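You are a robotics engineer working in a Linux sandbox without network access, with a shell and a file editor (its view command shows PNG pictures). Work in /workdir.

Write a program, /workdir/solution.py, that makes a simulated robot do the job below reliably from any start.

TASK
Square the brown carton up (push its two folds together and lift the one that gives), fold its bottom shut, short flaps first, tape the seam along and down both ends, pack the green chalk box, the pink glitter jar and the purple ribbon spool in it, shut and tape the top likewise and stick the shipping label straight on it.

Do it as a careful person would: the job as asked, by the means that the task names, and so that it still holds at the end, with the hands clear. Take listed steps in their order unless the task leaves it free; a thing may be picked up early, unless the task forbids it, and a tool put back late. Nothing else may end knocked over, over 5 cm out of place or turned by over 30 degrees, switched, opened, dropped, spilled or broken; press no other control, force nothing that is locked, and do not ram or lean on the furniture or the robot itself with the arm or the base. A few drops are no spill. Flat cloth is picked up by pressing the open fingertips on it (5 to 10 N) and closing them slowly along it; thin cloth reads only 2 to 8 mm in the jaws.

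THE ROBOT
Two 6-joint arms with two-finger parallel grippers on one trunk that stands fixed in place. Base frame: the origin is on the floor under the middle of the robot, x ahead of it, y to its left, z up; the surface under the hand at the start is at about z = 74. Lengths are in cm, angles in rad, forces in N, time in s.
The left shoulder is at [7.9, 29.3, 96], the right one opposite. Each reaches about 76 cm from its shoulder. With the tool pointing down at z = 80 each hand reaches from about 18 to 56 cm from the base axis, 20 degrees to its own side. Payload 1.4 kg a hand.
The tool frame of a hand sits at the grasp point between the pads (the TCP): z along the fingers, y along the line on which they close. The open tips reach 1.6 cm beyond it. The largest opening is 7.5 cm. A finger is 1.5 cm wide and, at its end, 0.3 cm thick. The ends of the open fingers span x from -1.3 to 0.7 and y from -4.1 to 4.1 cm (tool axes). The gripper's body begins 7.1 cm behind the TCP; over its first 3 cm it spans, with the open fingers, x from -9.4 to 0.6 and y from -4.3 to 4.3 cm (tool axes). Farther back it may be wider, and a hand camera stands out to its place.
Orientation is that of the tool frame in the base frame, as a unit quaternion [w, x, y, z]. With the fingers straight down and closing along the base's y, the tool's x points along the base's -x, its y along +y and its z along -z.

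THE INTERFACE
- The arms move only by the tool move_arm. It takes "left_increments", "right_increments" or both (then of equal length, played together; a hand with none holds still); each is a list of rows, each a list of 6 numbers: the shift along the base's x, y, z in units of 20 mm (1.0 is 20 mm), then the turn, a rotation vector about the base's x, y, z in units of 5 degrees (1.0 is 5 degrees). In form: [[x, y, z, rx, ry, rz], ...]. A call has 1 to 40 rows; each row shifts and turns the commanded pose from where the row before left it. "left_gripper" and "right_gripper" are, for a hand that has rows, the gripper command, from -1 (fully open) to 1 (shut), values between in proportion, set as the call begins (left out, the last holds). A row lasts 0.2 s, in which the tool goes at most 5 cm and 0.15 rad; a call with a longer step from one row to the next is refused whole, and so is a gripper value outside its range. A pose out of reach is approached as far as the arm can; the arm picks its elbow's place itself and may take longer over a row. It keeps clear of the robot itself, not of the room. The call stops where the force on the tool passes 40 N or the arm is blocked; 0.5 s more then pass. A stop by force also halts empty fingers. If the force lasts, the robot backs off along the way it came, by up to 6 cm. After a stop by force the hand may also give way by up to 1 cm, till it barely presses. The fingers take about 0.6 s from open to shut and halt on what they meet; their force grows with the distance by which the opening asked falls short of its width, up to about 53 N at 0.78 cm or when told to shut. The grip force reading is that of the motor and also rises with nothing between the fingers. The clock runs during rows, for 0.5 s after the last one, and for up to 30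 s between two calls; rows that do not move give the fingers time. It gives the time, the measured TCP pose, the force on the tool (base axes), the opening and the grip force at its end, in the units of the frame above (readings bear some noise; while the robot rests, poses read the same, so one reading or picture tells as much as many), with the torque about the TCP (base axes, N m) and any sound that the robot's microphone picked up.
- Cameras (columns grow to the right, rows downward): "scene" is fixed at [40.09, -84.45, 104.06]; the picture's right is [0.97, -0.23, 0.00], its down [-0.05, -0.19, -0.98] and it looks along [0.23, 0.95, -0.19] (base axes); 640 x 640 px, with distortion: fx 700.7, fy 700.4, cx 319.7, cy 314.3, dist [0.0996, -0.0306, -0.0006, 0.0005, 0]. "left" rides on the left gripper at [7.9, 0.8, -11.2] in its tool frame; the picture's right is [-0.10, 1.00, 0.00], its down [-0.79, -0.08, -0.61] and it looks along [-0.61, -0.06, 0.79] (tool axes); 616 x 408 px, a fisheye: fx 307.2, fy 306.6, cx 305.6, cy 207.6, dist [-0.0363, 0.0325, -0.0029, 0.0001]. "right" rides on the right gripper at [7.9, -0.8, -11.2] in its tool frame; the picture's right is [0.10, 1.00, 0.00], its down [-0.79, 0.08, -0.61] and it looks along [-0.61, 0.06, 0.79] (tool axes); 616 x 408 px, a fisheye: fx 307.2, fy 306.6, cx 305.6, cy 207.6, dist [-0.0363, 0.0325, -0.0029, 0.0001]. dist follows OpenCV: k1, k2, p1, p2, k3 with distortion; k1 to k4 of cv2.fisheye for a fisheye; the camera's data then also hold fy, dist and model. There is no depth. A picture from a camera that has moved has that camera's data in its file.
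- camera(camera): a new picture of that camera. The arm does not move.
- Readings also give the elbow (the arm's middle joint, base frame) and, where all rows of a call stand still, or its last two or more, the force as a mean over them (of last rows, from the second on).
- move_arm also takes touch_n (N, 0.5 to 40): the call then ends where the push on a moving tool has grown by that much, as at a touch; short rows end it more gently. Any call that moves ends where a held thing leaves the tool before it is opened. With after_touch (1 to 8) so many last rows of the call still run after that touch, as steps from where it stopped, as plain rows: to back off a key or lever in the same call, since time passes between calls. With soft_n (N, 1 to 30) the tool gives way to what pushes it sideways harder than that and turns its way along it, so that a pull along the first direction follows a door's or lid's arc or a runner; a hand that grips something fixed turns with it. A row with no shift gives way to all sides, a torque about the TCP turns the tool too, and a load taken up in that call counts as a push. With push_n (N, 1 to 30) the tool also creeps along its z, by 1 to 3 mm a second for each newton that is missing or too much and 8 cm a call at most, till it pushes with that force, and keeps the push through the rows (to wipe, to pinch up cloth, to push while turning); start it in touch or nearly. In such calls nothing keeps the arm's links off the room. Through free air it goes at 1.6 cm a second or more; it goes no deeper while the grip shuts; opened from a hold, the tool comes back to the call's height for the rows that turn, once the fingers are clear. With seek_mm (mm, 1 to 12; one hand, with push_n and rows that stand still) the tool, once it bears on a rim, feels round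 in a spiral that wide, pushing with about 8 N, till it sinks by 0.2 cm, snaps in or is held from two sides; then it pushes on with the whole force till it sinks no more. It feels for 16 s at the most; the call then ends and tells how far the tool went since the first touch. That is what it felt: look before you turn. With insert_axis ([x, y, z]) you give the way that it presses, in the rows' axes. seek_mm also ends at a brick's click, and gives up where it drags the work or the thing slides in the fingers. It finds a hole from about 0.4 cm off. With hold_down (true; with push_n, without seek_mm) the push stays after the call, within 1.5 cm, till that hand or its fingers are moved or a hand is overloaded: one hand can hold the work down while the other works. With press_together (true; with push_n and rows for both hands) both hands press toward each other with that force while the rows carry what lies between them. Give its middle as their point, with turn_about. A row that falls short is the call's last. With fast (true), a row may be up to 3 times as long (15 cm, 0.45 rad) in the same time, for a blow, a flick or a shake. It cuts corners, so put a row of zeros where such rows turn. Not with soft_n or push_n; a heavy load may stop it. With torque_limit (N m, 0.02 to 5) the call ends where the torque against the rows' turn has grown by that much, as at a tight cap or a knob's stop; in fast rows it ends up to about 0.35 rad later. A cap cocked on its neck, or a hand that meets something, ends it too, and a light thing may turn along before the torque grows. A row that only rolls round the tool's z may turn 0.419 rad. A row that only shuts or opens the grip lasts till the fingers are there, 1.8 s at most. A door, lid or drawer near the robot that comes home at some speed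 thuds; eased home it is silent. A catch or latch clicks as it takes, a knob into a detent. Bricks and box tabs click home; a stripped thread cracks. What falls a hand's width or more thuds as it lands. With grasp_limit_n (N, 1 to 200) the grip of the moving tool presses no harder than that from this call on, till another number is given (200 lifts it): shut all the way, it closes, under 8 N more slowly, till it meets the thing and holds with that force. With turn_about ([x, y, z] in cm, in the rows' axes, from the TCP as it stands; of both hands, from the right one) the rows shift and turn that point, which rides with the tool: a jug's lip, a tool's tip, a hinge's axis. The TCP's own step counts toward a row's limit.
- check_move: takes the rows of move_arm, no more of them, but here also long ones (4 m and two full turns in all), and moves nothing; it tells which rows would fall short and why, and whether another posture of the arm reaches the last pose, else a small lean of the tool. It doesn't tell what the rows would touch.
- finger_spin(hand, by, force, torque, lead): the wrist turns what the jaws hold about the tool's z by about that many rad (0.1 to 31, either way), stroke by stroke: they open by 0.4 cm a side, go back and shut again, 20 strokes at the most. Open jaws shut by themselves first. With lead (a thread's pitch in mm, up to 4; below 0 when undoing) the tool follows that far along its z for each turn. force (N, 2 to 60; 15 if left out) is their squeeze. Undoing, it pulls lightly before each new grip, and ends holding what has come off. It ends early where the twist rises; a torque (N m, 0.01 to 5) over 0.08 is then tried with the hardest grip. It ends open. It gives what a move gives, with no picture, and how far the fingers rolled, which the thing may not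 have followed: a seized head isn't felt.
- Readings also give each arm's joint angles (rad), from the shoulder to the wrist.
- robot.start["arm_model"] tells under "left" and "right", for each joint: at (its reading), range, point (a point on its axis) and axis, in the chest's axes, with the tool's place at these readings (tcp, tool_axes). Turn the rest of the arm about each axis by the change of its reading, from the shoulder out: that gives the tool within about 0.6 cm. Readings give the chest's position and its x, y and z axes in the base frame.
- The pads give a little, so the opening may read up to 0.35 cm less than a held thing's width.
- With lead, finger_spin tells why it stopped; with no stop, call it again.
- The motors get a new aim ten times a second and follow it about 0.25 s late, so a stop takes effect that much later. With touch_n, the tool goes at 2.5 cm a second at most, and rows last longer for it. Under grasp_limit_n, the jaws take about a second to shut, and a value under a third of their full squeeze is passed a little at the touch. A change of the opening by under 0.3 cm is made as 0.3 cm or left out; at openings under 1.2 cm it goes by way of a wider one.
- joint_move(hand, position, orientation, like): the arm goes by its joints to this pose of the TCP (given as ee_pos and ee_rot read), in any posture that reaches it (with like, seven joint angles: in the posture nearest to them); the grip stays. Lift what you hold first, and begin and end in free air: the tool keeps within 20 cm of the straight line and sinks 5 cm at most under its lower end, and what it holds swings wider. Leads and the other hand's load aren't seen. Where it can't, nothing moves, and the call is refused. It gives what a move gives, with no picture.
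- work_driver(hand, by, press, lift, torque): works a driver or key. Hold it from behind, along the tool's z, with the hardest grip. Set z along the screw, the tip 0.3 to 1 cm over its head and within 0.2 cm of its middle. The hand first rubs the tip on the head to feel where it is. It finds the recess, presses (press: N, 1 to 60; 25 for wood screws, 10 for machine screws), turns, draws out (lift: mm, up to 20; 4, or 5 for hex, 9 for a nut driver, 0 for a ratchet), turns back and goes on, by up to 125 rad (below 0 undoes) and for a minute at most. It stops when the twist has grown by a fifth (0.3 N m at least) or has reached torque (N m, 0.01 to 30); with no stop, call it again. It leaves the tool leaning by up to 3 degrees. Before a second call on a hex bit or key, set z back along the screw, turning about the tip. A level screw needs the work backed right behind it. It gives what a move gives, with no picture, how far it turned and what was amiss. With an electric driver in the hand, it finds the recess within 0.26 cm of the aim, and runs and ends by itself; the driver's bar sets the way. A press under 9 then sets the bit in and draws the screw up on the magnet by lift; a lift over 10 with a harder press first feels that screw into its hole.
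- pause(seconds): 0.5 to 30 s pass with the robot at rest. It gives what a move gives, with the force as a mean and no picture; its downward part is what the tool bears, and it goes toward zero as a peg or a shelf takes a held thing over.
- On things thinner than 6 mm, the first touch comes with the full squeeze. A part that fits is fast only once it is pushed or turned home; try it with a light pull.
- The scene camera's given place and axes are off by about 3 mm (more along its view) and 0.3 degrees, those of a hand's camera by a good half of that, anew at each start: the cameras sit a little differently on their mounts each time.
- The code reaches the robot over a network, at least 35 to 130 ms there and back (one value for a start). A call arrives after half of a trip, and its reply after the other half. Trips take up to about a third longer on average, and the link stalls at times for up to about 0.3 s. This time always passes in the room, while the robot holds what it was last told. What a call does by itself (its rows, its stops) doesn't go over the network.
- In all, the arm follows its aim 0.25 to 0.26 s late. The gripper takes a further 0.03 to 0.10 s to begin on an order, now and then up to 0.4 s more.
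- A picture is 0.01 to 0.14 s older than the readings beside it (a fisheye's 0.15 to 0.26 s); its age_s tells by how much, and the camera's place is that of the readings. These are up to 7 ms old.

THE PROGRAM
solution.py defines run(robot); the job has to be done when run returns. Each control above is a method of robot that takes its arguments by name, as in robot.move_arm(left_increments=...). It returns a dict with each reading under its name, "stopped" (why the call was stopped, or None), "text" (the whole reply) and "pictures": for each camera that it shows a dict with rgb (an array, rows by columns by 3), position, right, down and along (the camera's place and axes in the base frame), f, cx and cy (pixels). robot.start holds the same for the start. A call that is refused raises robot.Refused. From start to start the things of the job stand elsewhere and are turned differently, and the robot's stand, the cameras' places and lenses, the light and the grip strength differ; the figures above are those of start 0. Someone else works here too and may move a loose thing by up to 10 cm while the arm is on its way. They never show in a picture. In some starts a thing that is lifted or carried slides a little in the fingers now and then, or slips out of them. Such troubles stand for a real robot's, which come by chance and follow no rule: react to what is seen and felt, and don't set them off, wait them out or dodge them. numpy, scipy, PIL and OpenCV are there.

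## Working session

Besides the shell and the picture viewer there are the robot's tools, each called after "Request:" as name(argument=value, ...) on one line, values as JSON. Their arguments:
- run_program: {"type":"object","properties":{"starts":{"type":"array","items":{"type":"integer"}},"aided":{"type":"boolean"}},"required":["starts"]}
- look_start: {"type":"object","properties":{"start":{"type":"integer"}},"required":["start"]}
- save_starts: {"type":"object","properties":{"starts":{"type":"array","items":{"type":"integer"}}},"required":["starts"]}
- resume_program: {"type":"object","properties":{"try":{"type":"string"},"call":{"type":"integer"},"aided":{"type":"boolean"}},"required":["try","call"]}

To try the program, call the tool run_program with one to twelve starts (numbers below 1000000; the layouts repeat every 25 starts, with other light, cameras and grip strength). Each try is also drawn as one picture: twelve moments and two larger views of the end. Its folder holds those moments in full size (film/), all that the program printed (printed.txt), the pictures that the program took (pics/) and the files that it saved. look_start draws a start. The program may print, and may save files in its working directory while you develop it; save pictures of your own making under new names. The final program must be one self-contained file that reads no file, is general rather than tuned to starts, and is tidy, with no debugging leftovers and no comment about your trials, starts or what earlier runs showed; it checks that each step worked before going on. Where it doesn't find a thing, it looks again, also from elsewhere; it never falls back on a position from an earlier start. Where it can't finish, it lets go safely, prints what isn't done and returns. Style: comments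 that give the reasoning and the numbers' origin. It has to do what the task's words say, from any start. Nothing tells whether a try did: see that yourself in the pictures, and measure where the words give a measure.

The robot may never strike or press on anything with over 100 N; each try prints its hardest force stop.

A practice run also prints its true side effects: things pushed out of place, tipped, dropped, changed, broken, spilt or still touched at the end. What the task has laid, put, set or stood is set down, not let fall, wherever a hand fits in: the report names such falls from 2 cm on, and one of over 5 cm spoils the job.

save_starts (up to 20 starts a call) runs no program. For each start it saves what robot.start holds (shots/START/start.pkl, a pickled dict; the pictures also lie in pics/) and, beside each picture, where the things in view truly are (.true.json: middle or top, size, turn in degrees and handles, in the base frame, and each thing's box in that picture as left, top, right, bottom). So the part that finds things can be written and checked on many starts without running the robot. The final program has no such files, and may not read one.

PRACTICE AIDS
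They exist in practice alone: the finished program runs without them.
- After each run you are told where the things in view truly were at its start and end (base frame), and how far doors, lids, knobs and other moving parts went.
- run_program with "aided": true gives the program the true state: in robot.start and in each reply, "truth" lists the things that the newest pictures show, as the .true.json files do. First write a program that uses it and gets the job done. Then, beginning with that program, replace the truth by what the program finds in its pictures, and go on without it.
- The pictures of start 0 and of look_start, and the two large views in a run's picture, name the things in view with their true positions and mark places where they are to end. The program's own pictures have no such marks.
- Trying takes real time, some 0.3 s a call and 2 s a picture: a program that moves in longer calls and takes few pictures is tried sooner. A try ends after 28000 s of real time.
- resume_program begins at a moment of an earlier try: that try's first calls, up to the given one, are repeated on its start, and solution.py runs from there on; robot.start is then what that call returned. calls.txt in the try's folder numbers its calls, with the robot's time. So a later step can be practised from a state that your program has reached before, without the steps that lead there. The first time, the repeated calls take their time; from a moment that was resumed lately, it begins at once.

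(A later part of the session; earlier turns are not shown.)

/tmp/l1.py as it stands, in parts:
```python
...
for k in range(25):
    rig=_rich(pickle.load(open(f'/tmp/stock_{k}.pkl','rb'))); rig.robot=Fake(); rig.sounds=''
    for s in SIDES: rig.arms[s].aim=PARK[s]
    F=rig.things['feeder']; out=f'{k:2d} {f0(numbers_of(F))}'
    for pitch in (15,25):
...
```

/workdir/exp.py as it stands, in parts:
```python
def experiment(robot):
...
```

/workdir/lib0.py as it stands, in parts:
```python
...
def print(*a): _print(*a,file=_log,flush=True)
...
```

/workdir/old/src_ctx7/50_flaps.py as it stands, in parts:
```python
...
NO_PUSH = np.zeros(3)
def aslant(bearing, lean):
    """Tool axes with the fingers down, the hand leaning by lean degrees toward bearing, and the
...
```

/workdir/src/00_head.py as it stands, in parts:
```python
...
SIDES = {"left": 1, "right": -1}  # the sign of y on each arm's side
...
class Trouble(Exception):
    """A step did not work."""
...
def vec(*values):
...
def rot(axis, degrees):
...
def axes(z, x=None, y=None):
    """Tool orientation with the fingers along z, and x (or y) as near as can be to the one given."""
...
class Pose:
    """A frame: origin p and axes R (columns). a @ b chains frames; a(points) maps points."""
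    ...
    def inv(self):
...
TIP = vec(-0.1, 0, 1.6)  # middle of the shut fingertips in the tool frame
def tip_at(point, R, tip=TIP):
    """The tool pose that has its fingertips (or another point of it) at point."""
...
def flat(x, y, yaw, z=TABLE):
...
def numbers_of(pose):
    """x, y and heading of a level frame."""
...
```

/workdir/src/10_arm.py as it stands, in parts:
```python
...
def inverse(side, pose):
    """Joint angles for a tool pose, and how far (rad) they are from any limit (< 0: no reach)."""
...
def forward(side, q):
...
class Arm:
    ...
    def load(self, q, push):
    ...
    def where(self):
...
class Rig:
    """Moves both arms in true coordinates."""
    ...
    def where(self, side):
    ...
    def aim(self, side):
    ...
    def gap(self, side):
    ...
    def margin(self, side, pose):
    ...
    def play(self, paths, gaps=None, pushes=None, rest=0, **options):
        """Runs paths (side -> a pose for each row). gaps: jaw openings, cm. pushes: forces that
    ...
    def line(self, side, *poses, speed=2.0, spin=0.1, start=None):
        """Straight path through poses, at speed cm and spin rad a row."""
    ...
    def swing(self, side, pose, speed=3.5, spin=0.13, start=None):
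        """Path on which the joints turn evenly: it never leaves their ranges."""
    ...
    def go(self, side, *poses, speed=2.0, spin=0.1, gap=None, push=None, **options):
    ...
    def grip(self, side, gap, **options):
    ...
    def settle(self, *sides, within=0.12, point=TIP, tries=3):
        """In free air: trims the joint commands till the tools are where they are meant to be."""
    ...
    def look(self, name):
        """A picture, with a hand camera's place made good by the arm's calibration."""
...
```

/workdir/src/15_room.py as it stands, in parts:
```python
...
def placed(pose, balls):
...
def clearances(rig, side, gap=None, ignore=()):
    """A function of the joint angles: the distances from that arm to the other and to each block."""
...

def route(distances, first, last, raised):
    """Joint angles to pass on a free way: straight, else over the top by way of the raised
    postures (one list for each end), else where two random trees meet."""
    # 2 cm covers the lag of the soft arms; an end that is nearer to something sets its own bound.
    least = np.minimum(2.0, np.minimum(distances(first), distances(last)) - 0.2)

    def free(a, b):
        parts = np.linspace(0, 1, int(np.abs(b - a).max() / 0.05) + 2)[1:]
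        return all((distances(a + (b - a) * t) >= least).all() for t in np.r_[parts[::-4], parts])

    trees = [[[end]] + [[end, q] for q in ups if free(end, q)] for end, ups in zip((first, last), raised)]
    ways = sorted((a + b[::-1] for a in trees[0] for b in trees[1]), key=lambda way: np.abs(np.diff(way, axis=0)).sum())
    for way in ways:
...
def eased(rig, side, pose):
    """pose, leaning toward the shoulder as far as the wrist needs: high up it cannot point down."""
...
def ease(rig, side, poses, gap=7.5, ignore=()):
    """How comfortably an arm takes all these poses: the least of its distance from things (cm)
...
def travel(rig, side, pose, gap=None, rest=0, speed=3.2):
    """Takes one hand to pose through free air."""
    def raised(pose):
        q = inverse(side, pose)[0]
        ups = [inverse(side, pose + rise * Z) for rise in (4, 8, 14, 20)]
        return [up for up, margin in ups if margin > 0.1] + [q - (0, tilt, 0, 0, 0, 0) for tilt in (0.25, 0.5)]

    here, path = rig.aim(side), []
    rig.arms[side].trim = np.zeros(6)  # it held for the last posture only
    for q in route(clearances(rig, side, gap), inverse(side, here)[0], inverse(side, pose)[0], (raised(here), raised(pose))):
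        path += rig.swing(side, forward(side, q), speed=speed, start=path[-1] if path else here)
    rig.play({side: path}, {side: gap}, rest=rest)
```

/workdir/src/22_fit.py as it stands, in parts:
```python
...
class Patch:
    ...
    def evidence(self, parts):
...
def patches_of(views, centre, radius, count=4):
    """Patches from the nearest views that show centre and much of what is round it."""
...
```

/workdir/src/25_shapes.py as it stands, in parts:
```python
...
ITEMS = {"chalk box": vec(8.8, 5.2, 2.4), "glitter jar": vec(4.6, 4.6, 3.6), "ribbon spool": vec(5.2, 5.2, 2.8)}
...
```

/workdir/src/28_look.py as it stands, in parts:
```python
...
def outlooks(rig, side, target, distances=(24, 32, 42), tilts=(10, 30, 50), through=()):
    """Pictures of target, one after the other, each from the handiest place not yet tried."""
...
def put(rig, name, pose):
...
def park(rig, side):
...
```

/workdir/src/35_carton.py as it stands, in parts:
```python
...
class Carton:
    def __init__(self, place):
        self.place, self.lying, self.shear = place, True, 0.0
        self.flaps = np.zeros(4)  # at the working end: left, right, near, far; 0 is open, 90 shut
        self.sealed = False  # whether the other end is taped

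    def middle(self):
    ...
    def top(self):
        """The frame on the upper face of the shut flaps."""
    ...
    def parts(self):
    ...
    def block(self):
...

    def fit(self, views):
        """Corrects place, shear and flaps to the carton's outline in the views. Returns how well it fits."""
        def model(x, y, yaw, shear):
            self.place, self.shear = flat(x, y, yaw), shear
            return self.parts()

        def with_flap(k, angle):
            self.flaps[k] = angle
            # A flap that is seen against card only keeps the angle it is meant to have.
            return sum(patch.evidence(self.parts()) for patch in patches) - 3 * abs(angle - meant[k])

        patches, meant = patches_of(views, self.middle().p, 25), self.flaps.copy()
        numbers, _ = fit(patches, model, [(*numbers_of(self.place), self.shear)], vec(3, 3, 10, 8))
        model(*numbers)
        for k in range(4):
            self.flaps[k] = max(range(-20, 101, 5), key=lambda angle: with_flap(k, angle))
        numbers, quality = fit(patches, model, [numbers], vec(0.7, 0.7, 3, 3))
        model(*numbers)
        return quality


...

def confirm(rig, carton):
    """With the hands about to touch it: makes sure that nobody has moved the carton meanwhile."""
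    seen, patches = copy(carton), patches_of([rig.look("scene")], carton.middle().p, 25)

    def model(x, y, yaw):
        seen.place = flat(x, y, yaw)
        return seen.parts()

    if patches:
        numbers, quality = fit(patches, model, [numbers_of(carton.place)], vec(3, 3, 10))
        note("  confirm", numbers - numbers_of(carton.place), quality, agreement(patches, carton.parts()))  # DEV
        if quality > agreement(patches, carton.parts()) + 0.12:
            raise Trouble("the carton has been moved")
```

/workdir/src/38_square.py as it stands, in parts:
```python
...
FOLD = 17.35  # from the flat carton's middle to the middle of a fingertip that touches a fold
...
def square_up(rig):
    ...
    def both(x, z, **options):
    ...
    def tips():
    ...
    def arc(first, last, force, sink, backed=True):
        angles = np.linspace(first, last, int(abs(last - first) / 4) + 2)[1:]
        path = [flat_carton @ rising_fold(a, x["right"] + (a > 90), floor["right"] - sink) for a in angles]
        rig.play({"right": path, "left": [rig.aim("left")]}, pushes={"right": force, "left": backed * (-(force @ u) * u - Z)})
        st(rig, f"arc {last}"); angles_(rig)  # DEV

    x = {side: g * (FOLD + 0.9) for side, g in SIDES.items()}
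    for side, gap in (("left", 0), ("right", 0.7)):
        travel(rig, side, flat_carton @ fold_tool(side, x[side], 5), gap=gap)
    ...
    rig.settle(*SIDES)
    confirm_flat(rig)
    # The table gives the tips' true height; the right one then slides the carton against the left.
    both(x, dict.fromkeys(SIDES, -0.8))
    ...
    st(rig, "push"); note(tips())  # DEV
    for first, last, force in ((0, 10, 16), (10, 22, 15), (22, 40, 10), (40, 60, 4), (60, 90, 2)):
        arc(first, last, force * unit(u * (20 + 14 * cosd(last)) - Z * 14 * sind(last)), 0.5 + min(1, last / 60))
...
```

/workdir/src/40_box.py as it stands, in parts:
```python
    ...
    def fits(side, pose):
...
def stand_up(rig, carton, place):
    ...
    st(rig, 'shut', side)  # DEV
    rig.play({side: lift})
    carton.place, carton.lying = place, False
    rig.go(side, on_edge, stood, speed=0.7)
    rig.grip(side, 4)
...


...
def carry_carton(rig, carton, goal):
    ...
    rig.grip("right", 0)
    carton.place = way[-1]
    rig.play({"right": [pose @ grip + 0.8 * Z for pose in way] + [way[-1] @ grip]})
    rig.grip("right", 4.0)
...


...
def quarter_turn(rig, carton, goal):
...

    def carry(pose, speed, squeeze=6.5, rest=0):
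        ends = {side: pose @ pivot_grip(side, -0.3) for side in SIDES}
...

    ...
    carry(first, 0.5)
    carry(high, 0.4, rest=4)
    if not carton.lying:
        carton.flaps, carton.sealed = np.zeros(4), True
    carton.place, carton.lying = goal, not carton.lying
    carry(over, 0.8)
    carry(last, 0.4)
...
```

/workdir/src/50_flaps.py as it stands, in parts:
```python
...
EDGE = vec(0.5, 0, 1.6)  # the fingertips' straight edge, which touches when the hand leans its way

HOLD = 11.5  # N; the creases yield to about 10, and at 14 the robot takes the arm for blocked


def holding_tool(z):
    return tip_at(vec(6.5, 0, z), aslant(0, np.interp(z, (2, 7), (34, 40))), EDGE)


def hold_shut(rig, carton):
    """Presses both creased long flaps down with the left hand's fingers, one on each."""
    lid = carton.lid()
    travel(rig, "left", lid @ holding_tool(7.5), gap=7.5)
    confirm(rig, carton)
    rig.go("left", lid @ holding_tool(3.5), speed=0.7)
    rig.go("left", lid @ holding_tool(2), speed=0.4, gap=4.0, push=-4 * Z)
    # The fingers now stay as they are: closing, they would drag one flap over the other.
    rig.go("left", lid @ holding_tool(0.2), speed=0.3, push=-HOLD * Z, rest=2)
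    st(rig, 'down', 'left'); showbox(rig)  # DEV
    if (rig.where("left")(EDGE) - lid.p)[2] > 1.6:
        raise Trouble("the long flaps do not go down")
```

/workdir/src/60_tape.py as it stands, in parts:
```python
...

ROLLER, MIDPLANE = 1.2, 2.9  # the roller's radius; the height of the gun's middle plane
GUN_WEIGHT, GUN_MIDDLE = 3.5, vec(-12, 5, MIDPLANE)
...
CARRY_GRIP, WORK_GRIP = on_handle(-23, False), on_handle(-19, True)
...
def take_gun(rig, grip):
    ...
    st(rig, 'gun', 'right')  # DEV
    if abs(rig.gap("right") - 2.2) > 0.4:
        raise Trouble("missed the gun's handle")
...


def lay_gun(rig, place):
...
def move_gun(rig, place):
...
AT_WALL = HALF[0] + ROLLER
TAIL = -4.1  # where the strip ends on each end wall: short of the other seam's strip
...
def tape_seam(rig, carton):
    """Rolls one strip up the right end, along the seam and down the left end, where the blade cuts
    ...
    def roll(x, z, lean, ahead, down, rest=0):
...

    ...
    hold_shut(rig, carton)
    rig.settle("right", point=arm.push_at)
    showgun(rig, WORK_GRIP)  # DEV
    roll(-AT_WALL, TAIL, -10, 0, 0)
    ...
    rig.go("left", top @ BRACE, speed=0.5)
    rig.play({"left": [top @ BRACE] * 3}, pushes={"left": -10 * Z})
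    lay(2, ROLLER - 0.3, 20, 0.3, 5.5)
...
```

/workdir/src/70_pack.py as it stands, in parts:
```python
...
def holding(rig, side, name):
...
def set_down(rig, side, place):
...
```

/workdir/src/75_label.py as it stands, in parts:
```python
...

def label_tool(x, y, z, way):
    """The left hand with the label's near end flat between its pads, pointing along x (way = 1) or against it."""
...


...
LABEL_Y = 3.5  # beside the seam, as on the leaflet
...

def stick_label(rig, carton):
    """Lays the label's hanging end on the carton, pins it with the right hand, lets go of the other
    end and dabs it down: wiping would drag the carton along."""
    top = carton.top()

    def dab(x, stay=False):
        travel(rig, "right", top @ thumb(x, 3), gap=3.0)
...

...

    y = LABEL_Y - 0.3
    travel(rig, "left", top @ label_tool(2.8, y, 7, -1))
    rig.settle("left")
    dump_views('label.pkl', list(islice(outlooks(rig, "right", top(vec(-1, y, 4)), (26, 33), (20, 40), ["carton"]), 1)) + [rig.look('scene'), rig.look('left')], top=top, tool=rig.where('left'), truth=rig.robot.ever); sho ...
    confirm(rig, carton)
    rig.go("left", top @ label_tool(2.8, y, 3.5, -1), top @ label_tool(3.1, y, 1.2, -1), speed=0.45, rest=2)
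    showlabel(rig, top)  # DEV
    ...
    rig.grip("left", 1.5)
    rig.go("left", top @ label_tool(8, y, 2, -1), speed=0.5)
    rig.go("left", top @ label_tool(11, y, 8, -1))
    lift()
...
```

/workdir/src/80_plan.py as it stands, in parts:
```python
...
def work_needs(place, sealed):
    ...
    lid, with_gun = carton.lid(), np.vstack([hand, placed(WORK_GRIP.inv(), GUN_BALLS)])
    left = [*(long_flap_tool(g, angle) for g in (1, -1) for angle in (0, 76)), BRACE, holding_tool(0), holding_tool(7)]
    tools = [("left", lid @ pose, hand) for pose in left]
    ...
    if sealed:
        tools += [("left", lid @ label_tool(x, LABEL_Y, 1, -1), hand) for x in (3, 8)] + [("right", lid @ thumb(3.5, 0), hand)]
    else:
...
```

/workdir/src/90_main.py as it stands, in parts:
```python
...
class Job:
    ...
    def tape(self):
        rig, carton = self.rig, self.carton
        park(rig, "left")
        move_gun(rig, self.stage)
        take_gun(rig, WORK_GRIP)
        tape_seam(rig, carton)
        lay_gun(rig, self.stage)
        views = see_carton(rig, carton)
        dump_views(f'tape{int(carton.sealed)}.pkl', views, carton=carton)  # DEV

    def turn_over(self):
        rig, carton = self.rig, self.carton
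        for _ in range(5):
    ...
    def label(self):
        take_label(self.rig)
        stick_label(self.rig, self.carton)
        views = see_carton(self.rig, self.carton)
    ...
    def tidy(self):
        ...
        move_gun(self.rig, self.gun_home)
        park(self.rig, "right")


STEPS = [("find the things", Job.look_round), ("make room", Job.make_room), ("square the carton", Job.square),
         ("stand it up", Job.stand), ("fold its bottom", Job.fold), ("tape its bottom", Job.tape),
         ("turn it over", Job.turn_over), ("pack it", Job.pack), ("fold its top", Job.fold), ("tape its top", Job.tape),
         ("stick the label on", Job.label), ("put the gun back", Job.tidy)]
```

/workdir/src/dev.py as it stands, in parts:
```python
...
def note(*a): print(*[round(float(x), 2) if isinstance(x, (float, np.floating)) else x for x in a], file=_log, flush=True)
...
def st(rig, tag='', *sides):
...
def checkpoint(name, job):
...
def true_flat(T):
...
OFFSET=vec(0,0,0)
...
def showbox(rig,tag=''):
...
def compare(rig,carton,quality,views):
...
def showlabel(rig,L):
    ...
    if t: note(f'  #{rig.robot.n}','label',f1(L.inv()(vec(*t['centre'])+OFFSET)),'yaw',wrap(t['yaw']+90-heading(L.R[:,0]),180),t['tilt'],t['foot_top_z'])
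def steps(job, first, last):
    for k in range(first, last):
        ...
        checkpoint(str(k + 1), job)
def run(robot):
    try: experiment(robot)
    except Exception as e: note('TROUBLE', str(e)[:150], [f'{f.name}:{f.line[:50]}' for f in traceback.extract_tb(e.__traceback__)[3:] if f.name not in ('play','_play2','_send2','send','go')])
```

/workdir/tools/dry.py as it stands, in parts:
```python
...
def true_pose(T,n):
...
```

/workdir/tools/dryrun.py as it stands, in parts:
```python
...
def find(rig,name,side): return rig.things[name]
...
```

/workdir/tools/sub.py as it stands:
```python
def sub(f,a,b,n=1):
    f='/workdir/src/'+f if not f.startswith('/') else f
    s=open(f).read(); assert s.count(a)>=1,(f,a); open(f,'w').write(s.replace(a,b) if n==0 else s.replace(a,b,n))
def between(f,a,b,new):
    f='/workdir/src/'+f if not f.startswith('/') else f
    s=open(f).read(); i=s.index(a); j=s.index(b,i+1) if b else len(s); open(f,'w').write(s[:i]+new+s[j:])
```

```bash
cd /workdir; cat >> tools/dry.py <<'EOF'
def truth_of(k):
    import json; T={}
    for f in glob.glob(f'/workdir/shots/{k}/pics/*.true.json'):
        d=json.load(open(f)); T.update({t['name'].replace('brown carton ',''):t for t in (d if isinstance(d,list) else next(v for v in d.values() if isinstance(v,list)))})
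    return T
EOF
python3 - <<'EOF'
s=open('/tmp/l1.py').read()
s=s.replace("f'/tmp/stock_{k}.pkl'","'/tmp/stock_16.pkl'").replace("F=rig.things['feeder'];","F=true_pose(truth_of(k),'feeder')\n    if F is None: continue\n    pass;")
open('/tmp/l1.py','w').write(s)
EOF
python3 /tmp/l1.py
```

```text
 0 (59 18 0) |  1.2  0.0  0.1  1.7  2.8  2.8  2.2 |  1.2  3.5  3.7  3.7  3.7  3.7  3.7
 1 (65 20 35) |  2.5  2.8  2.8  2.8  1.1 -10.4 -18.3 |  3.7  3.7  3.7  3.7  0.1 -8.8 -16.1
 2 (67 15 3) |  2.8  2.8  2.8  2.8  2.8  2.8 -1.5 |  2.1  3.7  3.7  3.7  3.7  3.7 -2.4
 3 (61 18 7) |  1.1  0.5  1.2  2.8  2.8  2.8  1.5 |  2.4  3.7  3.7  3.7  3.7  3.7  1.7
 4 (54 18 0) | -0.8 -2.1 -1.7  0.4  2.8  2.8  2.1 |  1.3  1.7  1.9  3.7  3.7  3.7  3.7
 5 (70 0 22) |  2.8  2.8  1.7 -3.0 -9.6 -21.2 -29.4 |  3.7  3.7  0.7 -4.3 -10.8 -19.8 -27.3
 6 (48 21 -17) | -5.6 -1.5 -5.1 -5.6 -3.4 -0.1  2.8 | -6.5 -0.8 -3.3 -3.9 -2.7  0.6  3.7
 7 (63 19 36) |  2.0  2.8  2.8  2.8  0.2 -10.7 -17.6 |  3.7  3.7  3.7  3.7 -0.1 -8.7 -15.5
 8 (59 12 0) |  1.1  0.4  1.0  2.8  2.8  2.8  2.1 |  2.2  3.7  3.7  3.7  3.7  3.7  3.7
 9 (69 12 23) |  2.8  2.8  2.8  2.8 -0.4 -10.4 -20.6 |  3.7  3.7  3.7  3.7 -1.9 -10.1 -18.4
10 (62 14 25) |  1.7  2.8  2.8  2.8  2.3 -6.7 -15.2 |  3.7  3.7  3.7  3.7  3.7 -5.3 -13.0
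11 (64 -2 -32) |  0.2  2.5  2.8  2.8  2.8  2.8  2.8 | -1.8  1.3  3.4  3.7  3.7  3.7  3.7
12 (66 15 11) |  2.8  2.6  2.8  2.8  2.8  2.7 -7.4 |  3.2  3.7  3.7  3.7  3.7  1.9 -6.6
13 (56 27 20) | -1.2 -1.6 -0.2  2.6  2.8  2.2  1.8 |  2.9  3.0  3.7  3.7  3.7  3.7  3.7
14 (58 10 6) |  0.9  0.9  2.4  2.8  2.8  2.2 -5.3 |  3.5  3.7  3.7  3.7  3.7  3.7 -3.7
15 (56 12 -33) | -6.5  0.1  0.7 -0.6 -0.3  1.4  2.8 | -7.4 -1.8  1.5  3.6  3.7  3.7  3.7
16 (58 26 -9) | -2.0  1.3 -0.7 -1.0  0.3  2.5  2.8 | -3.8  0.3  2.9  3.2  3.7  3.7  3.7
17 (59 18 0) |  1.2  0.0  0.1  1.7  2.8  2.8  2.2 |  1.2  3.5  3.7  3.7  3.7  3.7  3.7
18 (58 6 26) |  2.4  2.8  2.8  2.6 -3.0 -12.9 -19.1 |  3.7  3.7  3.7  3.7 -2.5 -10.8 -17.1
19 (56 14 -14) |  0.7 -0.1 -0.9 -0.3  1.7  2.8  2.8 | -1.1  2.0  3.3  3.7  3.7  3.7  3.7
20 (59 18 0) |  1.2  0.0  0.1  1.7  2.8  2.8  2.2 |  1.2  3.5  3.7  3.7  3.7  3.7  3.7
21 (65 3 26) |  2.8  2.8  2.8  1.0 -8.1 -18.9 -25.5 |  3.7  3.7  3.7 -0.4 -8.2 -16.8 -23.5
22 (63 4 17) |  2.8  2.8  2.8  2.8  1.3 -10.0 -18.9 |  3.7  3.7  3.7  3.7 -0.1 -8.9 -16.7
23 (62 18 -12) |  0.4  2.2  1.2  1.4  2.8  2.8  2.8 | -1.5  1.6  3.7  3.7  3.7  3.7  3.7
24 (50 11 -9) | -1.5 -2.8 -2.4 -0.1  1.3  2.8  2.1 |  1.2 -0.6  0.1  2.8  3.7  3.7  3.7
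place 15 [np.float64(1.9), np.float64(3.5), np.float64(4.6), np.float64(5.4), np.float64(5.1), np.float64(5.2), np.float64(3.6)]
place 25 [np.float64(0.4), np.float64(2.7), np.float64(4.4), np.float64(5.9), np.float64(7.5), np.float64(6.9), np.float64(4.9)]
```

```bash
cd /workdir; cat src/22_fit.py
```

```text
# ---------------------------------------------------------------- fitting models to pictures
# A model is a list of convex parts, (corner points, colour), the nearer ones last.

class Patch:
    """The part of a picture round a thing, redrawn as a pinhole camera aimed at it would see it,
    so that straight edges are straight."""

    def __init__(self, view, centre, radius):
        ray = centre - view.pose.p
        half = np.tan(np.arcsin(min(radius / np.linalg.norm(ray), 0.75)))
        self.view, self.pose = view, Pose(view.pose.p, axes(ray, x=view.pose.R[:, 0]))
        self.size = int(np.clip(2 * half * view.focal[0], 150, 330))
        self.focal = self.size / 2 / half
        u, v = np.meshgrid(*[(np.arange(self.size) - self.size / 2) / self.focal] * 2)
        source = view.project(self.pose(np.column_stack([u.ravel(), v.ravel(), np.ones(u.size)])))
        self.source, self.tints = source.reshape(self.size, self.size, 2).astype(np.float32), {}

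    def tint(self, name):
        if name not in self.tints:
            self.tints[name] = cv2.remap(self.view.tint(name), self.source, None, cv2.INTER_LINEAR)
        return self.tints[name]

    def masks(self, parts):
        """For each colour, the pixels in which the model shows it."""
        colours = list({colour for _, colour in parts})
        canvas = np.zeros((self.size, self.size), np.uint8)
        for points, colour in parts:
            local = (points - self.pose.p) @ self.pose.R
            pixels = local[:, :2] / np.maximum(local[:, 2:], 2) * self.focal + self.size / 2
            cv2.fillConvexPoly(canvas, cv2.convexHull((16 * pixels).astype(np.int32)), colours.index(colour) + 1, shift=4)
        return {colour: (canvas == k + 1).view(np.uint8) for k, colour in enumerate(colours) if colour}

    def evidence(self, parts):
        return sum(cv2.mean(self.tint(colour), mask)[0] * cv2.countNonZero(mask) for colour, mask in self.masks(parts).items())


def agreement(patches, parts):
    """Of all pixels that have a colour in the model or in the pictures, the share that has it in both."""
    both = either = 0
    for patch in patches:
        masks = patch.masks(parts)
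        near = cv2.dilate(sum(masks.values()), np.ones((patch.size // 10,) * 2, np.uint8)) > 0
        for colour, mask in masks.items():
            tint = patch.tint(colour)
            both += ((tint > 0) & (mask > 0)).sum()
            either += ((tint > 0) & near | (tint < 0) & (mask > 0)).sum()
    return both / (either + 100)


def fit(patches, model, guesses, steps):
    """The numbers for which model(*numbers) best covers its colours, and how well it then agrees.
    Every guess is improved a little, the best one to the end."""
    def improve(start, scale, tries):
        found = minimize(lambda u: -sum(patch.evidence(model(*u * steps)) for patch in patches), start, method="Nelder-Mead",
                         options={"initial_simplex": start + scale * np.vstack([0 * start, np.eye(len(start))]),
                                  "maxfev": tries * len(start), "xatol": 0.01, "fatol": np.inf})
        return found.fun, found.x

    best = min((improve(np.divide(guess, steps), 1, 15) for guess in guesses), key=lambda found: found[0])[1]
    for scale in (-1, 0.3):
        best = improve(best, scale, 40)[1]
    return best * steps, agreement(patches, model(*best * steps))


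def patches_of(views, centre, radius, count=4):
    """Patches from the nearest views that show centre and much of what is round it."""
    spots = centre + np.vstack([circle(0.2 * radius, 0, 8), circle(0.5 * radius, 0, 8)])
    shown = {view: view.sample(1.0 - view.hidden, spots).mean() for view in views}
    views = sorted((view for view in views if shown[view] > 0.4), key=lambda view: np.linalg.norm(view.pose.p - centre) / shown[view] ** 2)
    return [Patch(view, centre, radius) for view in views[:count]]


def colour_map(views, colour, grid):
    """The mean evidence of a colour on a grid of points, over the views that see each."""
    seen = np.array([view.sample(view.tint(colour), grid.reshape(-1, 3)) for view in views])
    return (seen.sum(0) / (np.abs(seen).sum(0) + 0.3)).reshape(grid.shape[:2])


def peaks(grid, score, apart, least):
    """The grid points, best first, that have the highest score within apart steps."""
    found = np.argwhere((score == maximum_filter(score, int(apart))) & (score > least))
    return [(grid[i, j], score[i, j]) for i, j in sorted(found, key=lambda peak: -score[tuple(peak)])]


def blots(views, colour, z, size, area):
    """The three likeliest places where a blot of a colour and about that size lies on a level."""
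    step = min(1.0, size / 12)
    grid = table_grid(*area, step, z)
    score = gaussian_filter(np.maximum(colour_map(views, colour, grid), 0), size / 3 / step, mode="constant")
    return [place for place, _ in peaks(grid, score, size / step, max(0.02, 0.3 * score.max()))[:3]]


def rims(views, radius, z, area):
    """The places where a level circle of that radius follows edges in the views, light on dark
    or dark on light, each with the share of the circle that does."""
    step = 0.12  # a pixel at the usual distance
    grid, reach = table_grid(*area, step, z), int(radius / step) + 3
    offsets = step * (np.arange(-reach, reach + 1)[:, None] + 1j * np.arange(-reach, reach + 1))
    ring = np.exp(-((np.abs(offsets) - radius) / step) ** 2)
    ring /= ring.sum()
    # Doubled angles make the sense of an edge immaterial.
    normals, total, weight = ring * np.exp(-2j * np.angle(offsets)), 0, 0.3
    for view in views:
        light, seen = (view.sample(channel, grid.reshape(-1, 3)).reshape(grid.shape[:2]) for channel in (view.light, 1.0 - view.hidden))
        along_x, along_y = np.gradient(gaussian_filter(np.log(light + 0.05), 0.8))
        # A step of 3 % in brightness, about the grain's height, counts half.
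        edges = (along_x + 1j * along_y) ** 2 / (along_x ** 2 + along_y ** 2 + 0.012 ** 2) * (minimum_filter(seen, 5) > 0.99)
        # Pictures taken from different postures agree to about 0.3 cm.
        score = fftconvolve(edges, normals, "same").real
        total = total + 0.2 * score + 0.8 * maximum_filter(score, 3 if len(views) < 3 else 7).clip(0)
        weight = weight + fftconvolve(seen, ring, "same")
    return peaks(grid, gaussian_filter(total / weight, 1.5), radius / step, 0.2)[:8]
```

```bash
cd /workdir; python3 - <<'EOF'
exec(open('/workdir/tools/sub.py').read())
# ---- room: travel retry, back_off
f='15_room.py'
sub(f,'def route(distances, first, last, raised):','def route(distances, first, last, raised, berth):')
sub(f,'''    # 2 cm covers the lag of the soft arms; an end that is nearer to something sets its own bound.
    least = np.minimum(2.0, np''','''    # An end that is nearer to something than berth sets its own bound.
    least = np.minimum(berth, np''')
between(f,'    here, path = rig.aim(side), []',None,'''    here = rig.aim(side)
    rig.arms[side].trim = np.zeros(6)  # it held for the last posture only
    # 2 cm covers the lag of the soft arms. If the robot finds that too near to itself, a wider way is taken.
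    for berth in (2.0, 4.0, 6.0):
        path = [here]
        for q in route(clearances(rig, side, gap), inverse(side, here)[0], inverse(side, pose)[0], (raised(here), raised(pose)), berth):
            path += rig.swing(side, forward(side, q), speed=speed, start=path[-1])
        try:
            return rig.play({side: path[1:]}, {side: gap}, rest=rest)
        except Halted as why:
            if "would meet" not in str(why) or berth > 5:
                raise
            reached = np.argmin([np.abs(inverse(side, step)[0] - rig.arms[side].read).max() for step in path])
            rig.play({side: path[:max(1, reached)][::-1]})


def back_off(rig):
    """Ends all pushing and lifts the hands out of touch; what they carry stays held."""
    for arm in rig.arms.values():
        arm.aim, arm.push, arm.trim = arm.where(), NO_PUSH, np.zeros(6)
    rig.play({side: [rig.aim(side)] * 2 for side in SIDES})
    for side, arm in rig.arms.items():
        for k in range(7):
            if clearances(rig, side)(arm.read)[2:].min() > 1.5:
                break
            if k == 0 and not arm.holds:
                rig.grip(side, max(3, rig.gap(side)), grasp_limit_n=200)
                step = arm.aim + -3 * arm.aim.R[:, 2]
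            else:
                step = eased(rig, side, arm.aim + 3 * Z)
            if rig.margin(side, step) > 0.03:
                rig.go(side, step, speed=1)
''')
# ---- carton
f='35_carton.py'
sub(f,'''        self.sealed = False  # whether the other end is taped
''','''        self.taped, self.sealed = False, False  # whether that end is taped, and whether the other is
        self.was = None  # the carton as it was before a move that has not been checked yet

    def expect(self, **state):
        """Notes what the move that now begins should make of it."""
        self.was = copy(self)
        vars(self).update(state)
''')
between(f,'    def fit(self, views):','def confirm(','''    def fitted(self, views):
        """A copy with place, shear and flaps corrected to the outline in the views, and how well it fits."""
        def model(x, y, yaw, shear):
            seen.place, seen.shear = flat(x, y, yaw), shear
            return seen.parts()

        def with_flap(k, angle):
            seen.flaps[k] = angle
            # A flap that is seen against card only keeps the angle it is meant to have.
            return sum(patch.evidence(seen.parts()) for patch in patches) - 3 * abs(angle - self.flaps[k])

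        seen, patches = copy(self), patches_of(views, self.middle().p, 25)
        seen.flaps, seen.was = self.flaps.copy(), None
        numbers, _ = fit(patches, model, [(*numbers_of(self.place), self.shear)], vec(3, 3, 10, 8))
        model(*numbers)
        for k in range(0 if self.taped else 4):
            seen.flaps[k] = max(range(-20, 101, 5), key=lambda angle: with_flap(k, angle))
        numbers, quality = fit(patches, model, [numbers], vec(0.7, 0.7, 3, 3))
        model(*numbers)
        return seen, quality


def see_carton(rig, carton):
    """Measures the carton from the fixed camera and from each free hand; returns the pictures.
    Its last move may have failed, so it is also tried as it was before."""
    rig.room["carton"] = carton.block()
    hands = [outlooks(rig, side, carton.middle().p, (37, 45), (35, 55), ["carton"]) for side in SIDES if not rig.arms[side].holds]
    views = []
    for _ in range(3):
        views = [view for hand in hands for view in islice(hand, 1)] + [rig.look("scene")] + views[:len(hands)]
        seen, quality = max((guess.fitted(views) for guess in (carton, carton.was) if guess), key=lambda found: found[1])
        compare(rig, seen, quality, views)  # DEV
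        if quality > 0.72:
            vars(carton).update(vars(seen))
            rig.room["carton"] = carton.block()
            return views
    raise Trouble("the carton does not look as it should")


''')
f='40_box.py'
sub(f,'    rig.play({side: lift})\n    carton.place, carton.lying = place, False\n','    carton.expect(place=place, lying=False)\n    rig.play({side: lift})\n')
sub(f,'    carton.place = way[-1]\n','    carton.expect(place=way[-1])\n')
sub(f,'squeeze=6.5','squeeze=6.0')
sub(f,'''    carry(high, 0.4, rest=4)
    if not carton.lying:
        carton.flaps, carton.sealed = np.zeros(4), True
    carton.place, carton.lying = goal, not carton.lying
''','''    carton.expect(place=goal, lying=not carton.lying, flaps=np.zeros(4), taped=False, sealed=True)
    carry(high, 0.4, rest=4)
''')
# ---- hold
f='50_flaps.py'
between(f,'HOLD = 11.5',None,'''HOLD = 11.5  # N; the creases yield to about 10, and at 14 the robot takes the arm for blocked


def holding_tool(z, lean=36):
    return tip_at(vec(6.5, 0, z), aslant(0, lean + max(0, z - 2)), EDGE)


def hold_shut(rig, carton):
    """Presses both creased long flaps down with the left hand's fingers, one on each."""
    lid = carton.lid()
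    # The steeper the hand, the less its soft wrist bends.
    lean = next((lean for lean in range(28, 36, 2) if all(rig.margin("left", lid @ holding_tool(z, lean)) > 0.1 for z in (2, 7.5))), 36)
    travel(rig, "left", lid @ holding_tool(7.5, lean), gap=7.5)
    confirm(rig, carton)
    rig.go("left", lid @ holding_tool(3.5, lean), speed=0.7)
    rig.go("left", lid @ holding_tool(2, lean), speed=0.4, gap=4.0, push=-4 * Z)
    # The fingers now stay as they are: closing, they would drag one flap over the other.
    rig.go("left", lid @ holding_tool(0.2, lean), speed=0.25, push=-HOLD * Z, rest=3)
    st(rig, f'down {lean}', 'left'); showbox(rig)  # DEV
    if (rig.where("left")(EDGE) - lid.p)[2] > 1.6:
        raise Trouble("the long flaps do not go down")
''')
# ---- squaring
f='38_square.py'
between(f,"    # The table gives the tips' true height","    for first, last, force in","""    # The table gives the tips' true height. They stay pressed on it, lest they ride up onto the
    # card, while the right one slides the carton against the left.
    down = dict.fromkeys(SIDES, -0.8)
    both(x, down, pushes={"left": -2 * Z})
    floor = {side: tip[2] for side, tip in tips().items()}
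    st(rig, "table"); note(tips())  # DEV
    x["right"] = tips()["left"][0] - 2 * FOLD + 0.6
    both(x, down)
    st(rig, "touch"); note(tips())  # DEV
    if any(tip[2] > floor[side] + 0.3 for side, tip in tips().items()):
        raise Trouble("a fingertip rides on the carton")
    # The folds give from about 12 N on, and need 10 N till the walls stand at 40 degrees.
    both(x, down, pushes={"left": -16 * u - 3 * Z, "right": 16 * u - Z}, rest=4)
    st(rig, "push"); note(tips())  # DEV
    x = {side: tip[0] for side, tip in touching.items()}
""".replace('''    if any(tip[2] > floor[side] + 0.3 for side, tip in tips().items()):''','''    touching = tips()
    if any(tip[2] > floor[side] + 0.3 for side, tip in touching.items()):'''))
sub(f,'(-(force @ u) * u - Z)','(-(force @ u) * u - 2 * Z)')
# ---- tape
f='60_tape.py'
sub(f,'''    rig.settle("right", point=arm.push_at)
''','''    roll(-AT_WALL - 0.9, TAIL, -10, 0, 0)
    rig.settle("right", point=arm.push_at)
''')
sub(f,'pushes={"left": -10 * Z}','pushes={"left": -9.5 * Z}')
EOF
sed -n '/^    x = {side: g/,/^    # Creases/p' src/38_square.py
```

```text
    x = {side: g * (FOLD + 0.9) for side, g in SIDES.items()}
    for side, gap in (("left", 0), ("right", 0.7)):
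        travel(rig, side, flat_carton @ fold_tool(side, x[side], 5), gap=gap)
    both(x, dict.fromkeys(SIDES, 2.0))
    rig.settle(*SIDES)
    confirm_flat(rig)
    # The table gives the tips' true height. They stay pressed on it, lest they ride up onto the
    # card, while the right one slides the carton against the left.
    down = dict.fromkeys(SIDES, -0.8)
    both(x, down, pushes={"left": -2 * Z})
    floor = {side: tip[2] for side, tip in tips().items()}
    st(rig, "table"); note(tips())  # DEV
    x["right"] = tips()["left"][0] - 2 * FOLD + 0.6
    both(x, down)
    st(rig, "touch"); note(tips())  # DEV
    touching = tips()
    if any(tip[2] > floor[side] + 0.3 for side, tip in touching.items()):
        raise Trouble("a fingertip rides on the carton")
    # The folds give from about 12 N on, and need 10 N till the walls stand at 40 degrees.
    both(x, down, pushes={"left": -16 * u - 3 * Z, "right": 16 * u - Z}, rest=4)
    st(rig, "push"); note(tips())  # DEV
    x = {side: tip[0] for side, tip in touching.items()}
    for first, last, force in ((0, 10, 16), (10, 22, 15), (22, 40, 10), (40, 60, 4), (60, 90, 2)):
        arc(first, last, force * unit(u * (20 + 14 * cosd(last)) - Z * 14 * sind(last)), 0.5 + min(1, last / 60))
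        if np.linalg.norm(rig.lag("right")) > 4.5:
            raise Trouble("the carton did not open")
    # Creases spring back by two fifths, so the walls are bent on to 135 degrees and held there.
```

```bash
cd /workdir; python3 - <<'EOF'
exec(open('/workdir/tools/sub.py').read())
sub('38_square.py','"right": 16 * u - Z}','"right": 15 * u - Z}')
f='75_label.py'
between(f,'def label_tool','def stick_label','''LABEL_Y = 3.4  # beside the seam, as on the leaflet


def label_grip(slant):
    """The left hand, in the frame of the point where it pinches the label flat, slant degrees off the label's length."""
    return tip_at(np.zeros(3), rot(Y, 15) @ rot(Z, slant) @ axes(X, y=Z))


def pinched(x, y, z):
    """That point over the carton, the label hanging toward the right end."""
    return Pose((x, y, z), rot(Z, 180))


def thumb(x, z):
    return tip_at(vec(x, LABEL_Y, z), aslant(150, 30), EDGE)


def take_label(rig):
    """Pinches the end that stands out over the feeder's peeling edge, and draws the label off."""
    def way(slant):
        tool = feeder @ Pose((-3.2, 0, 7.5)) @ label_grip(slant)
        return [tool + -5 * tool.R[:, 2], tool] + [tool + feeder.R @ by for by in (vec(-4, 0, 1.5), vec(-9, 0, 5.5))]

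    park(rig, "right")
    feeder = find(rig, "feeder", "left")
    slant = max((0, 15, -15, 30, -30, 45, -45), key=lambda slant: min(0.8, ease(rig, "left", way(slant), 2.5, ["feeder"])))
    before, around, *off = way(slant)
    travel(rig, "left", before, gap=2.5)
    rig.settle("left")
    rig.go("left", around, speed=0.8, rest=2)
    rig.grip("left", 0)
    st(rig, f'label {slant}', 'left'); showlabel(rig, rig.things["feeder"])  # DEV
    arm = rig.arms["left"]
    arm.holds = "label", label_grip(slant)
    arm.held = placed(label_grip(slant).inv(), np.array([(2.5, 0, -1, 3.5), (5.5, 0, -3, 3.5)]))
    rig.go("left", *off, speed=0.5)


''')
sub(f,'''    top = carton.top()

    def dab''','''    top, grip = carton.top(), rig.arms["left"].holds[1]

    def at(x, z):
        return top @ pinched(x, LABEL_Y - 0.3, z) @ grip

    def dab''')
sub(f,'''    y = LABEL_Y - 0.3
    travel(rig, "left", top @ label_tool(2.8, y, 7, -1))''','''    travel(rig, "left", at(2.8, 7))''')
sub(f,'top(vec(-1, y, 4))','top(vec(-1, LABEL_Y, 4))')
sub(f,'top @ label_tool(2.8, y, 3.5, -1), top @ label_tool(3.1, y, 1.2, -1)','at(2.8, 3.5), at(3.1, 1.2)')
sub(f,'top @ label_tool(8, y, 2, -1)','at(8, 2)')
sub(f,'top @ label_tool(11, y, 8, -1)','at(11, 8)')
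sub('80_plan.py','lid @ label_tool(x, LABEL_Y, 1, -1)','lid @ pinched(x, LABEL_Y, 1) @ label_grip(0)')
sub('80_plan.py','holding_tool(0), holding_tool(7)]','holding_tool(0, 34), holding_tool(7.5, 34)]')
sub('50_flaps.py','def holding_tool(z, lean=36):','def holding_tool(z, lean):')

f='90_main.py'
sub(f,'''        park(rig, "left")
        move_gun(rig, self.stage)
        take_gun(rig, WORK_GRIP)
        tape_seam(rig, carton)
        lay_gun(rig, self.stage)
        views = see_carton(rig, carton)
''','''        park(rig, "left")
        move_gun(rig, self.stage)
        take_gun(rig, WORK_GRIP)
        tape_seam(rig, carton)
        lay_gun(rig, self.stage)
        views = see_carton(rig, carton)
        if carton.flaps[2:].min() < 70:
            raise Trouble("the tape does not hold the flaps")
        carton.flaps[:], carton.taped = 90, True
''')
sub(f,'''        take_label(self.rig)
''','''        if not self.rig.arms["left"].holds:
            take_label(self.rig)
''')
sub(f,'''        park(self.rig, "right")

''','''        park(self.rig, "right")

    def let_go(self):
        """After trouble: frees the hands, puts back what they carry and takes them out of the way."""
        rig = self.rig
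        back_off(rig)
        for side, arm in rig.arms.items():
            name = arm.holds and arm.holds[0]
            if name == "gun" and abs(rig.gap(side) - HANDLE) < 0.4:
                lay_gun(rig, rig.things[name])
            elif name in ITEMS and holding(rig, side, name):
                set_down(rig, side, rig.things[name])
            elif name and name != "label":
                # It has slipped out, and is looked for from under the hand on.
                fallen = rig.where(side) @ arm.holds[1].inv()
                put(rig, name, flat(*numbers_of(fallen)))
                arm.holds, arm.held, arm.weight, arm.push_at = None, np.zeros((0, 4)), 0.0, TIP
        for side in SIDES:
            park(rig, side)

''')
s=open('/workdir/src/90_main.py').read()+'''

def run(robot):
    job = Job(Rig(robot))
    work(job, STEPS)


def work(job, steps):
    """Takes each step, up to four times; says what is left undone if one will not work."""
    troubles = Trouble, job.rig.robot.Refused
    for k, (what, step) in enumerate(steps):
        for attempt in range(5):
            try:
                if attempt:
                    job.let_go()
                if attempt == 4:
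                    continue
                if attempt and job.carton:
                    see_carton(job.rig, job.carton)
                step(job)
                break
            except troubles as trouble:
                print(f"Could not {what}: {trouble}")
                trouble_note(trouble)  # DEV
        else:
            print("Not done:", ", ".join(what for what, _ in steps[k:]))
            return
        step_note(job, what)  # DEV
    print("The carton is packed, taped and labelled.")
'''
open('/workdir/src/90_main.py','w').write(s)
f='60_tape.py'
sub(f,'abs(rig.gap("right") - 2.2) > 0.4','abs(rig.gap("right") - HANDLE) > 0.4')
sub(f,"ROLLER, MIDPLANE = 1.2, 2.9  # the roller's radius; the height of the gun's middle plane","ROLLER, MIDPLANE, HANDLE = 1.2, 2.9, 2.2  # the roller's radius, the middle plane's height, the handle's width")
between('dev.py','def steps(job',None,'''def trouble_note(e):
    note('TROUBLE', str(e)[:150], [f'{f.name}:{f.line[:40]}' for f in traceback.extract_tb(e.__traceback__)[2:] if f.name not in ('play','_play2','_send2','send','go')])
def step_note(job, what):
    k = [w for w, _ in STEPS].index(what)
    if k == 0 and true_flat(job.rig.robot.ever):
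        OFFSET[:] = job.rig.things['flat carton'].p - true_flat(job.rig.robot.ever).p; note('offset', OFFSET)
    checkpoint(str(k + 1), job); note('=====', k + 1, STEPS[k + 1][0] if k < 11 else 'END')
def steps(job, first, last): work(job, STEPS[first:last])
def run(robot):
    try: experiment(robot)
    except Exception as e: note('CRASH', repr(e)[:150]); trouble_note(e)
''')
EOF
cp tools/exp_all.py exp.py; ./build.py; LAST=12 timeout 560 python3 tools/dryrun.py 079_start16:9 2>&1 | cut -c1-170 | head -50;  LAST=12 timeout 560 python3 tools/dryrun.py 6 2>&1 | cut -c1-170 | grep -v "roll:\|carry:\|crease_long\|fold_short"
```

```text
== 079_start16:9
Traceback (most recent call last):
  File "/workdir/tools/dryrun.py", line 29, in <module>
    if ':' in k: job=dry_job(k); rig=job.rig; first=int(k.split(':')[1])
                     ~~~~~~~^^^
  File "<string>", line 29, in dry_job
FileNotFoundError: [Errno 2] No such file or directory: '/workdir/runs/079_start16/ckpt_9.pkl'
== 6
-- make room 0
  place to fold and tape [ 46.5 -13.  137. ] 1.12
  place to fold and tape [ 50. -16. 137.] 1.16
  place to pack [36. -4. 50.] 0.98
  stand 23 90 left [135, 1]
  place to square the carton [ 48. -25.  81.] 0.81
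  moves chalk box left [30.9  0.5 94.9] [32. 30. 60.] 3
  moves glitter jar left [43.9  2.2  0. ] [26. 22. 40.] 3
  place to lay the gun [ 64.5 -50.8  36. ] 1.11
  place to lay the gun aside [ 56. -72.  12.] 0.91
-- square the carton 191
  dry#50 both:98  r e=[-0.08, -0.02, -0.03, -0.11]
  dry#51 arc:106  r e=[-0.08, -0.02, -0.03, -0.11]
-- stand it up 497
  stand 23 90 left [135, 1]
-- fold its bottom 603
-- tape its bottom 863
-- turn it over 1319
-- pack it 1518
  dry#227 take_item:61  l m=0.87 feeder=0.5
  dry#228 take_item:62  l m=0.94 feeder=0.5
  moves ribbon spool left [37.9 14.   0. ] [32. 30.  0.] 3
-- fold its top 2079
-- tape its top 2437
-- stick the label on 2889
  dry#348 take_label:34  l m=0.20 feeder=-1.8
  dry#349 take_label:35  l m=0.31 feeder=-1.8
  dry#350 take_label:40  l m=0.18 feeder=-6.4
  dry#351 stick_label:62  l m=0.19 feeder=-0.4
-- put the gun back 3152
time 48 rows 3244
```

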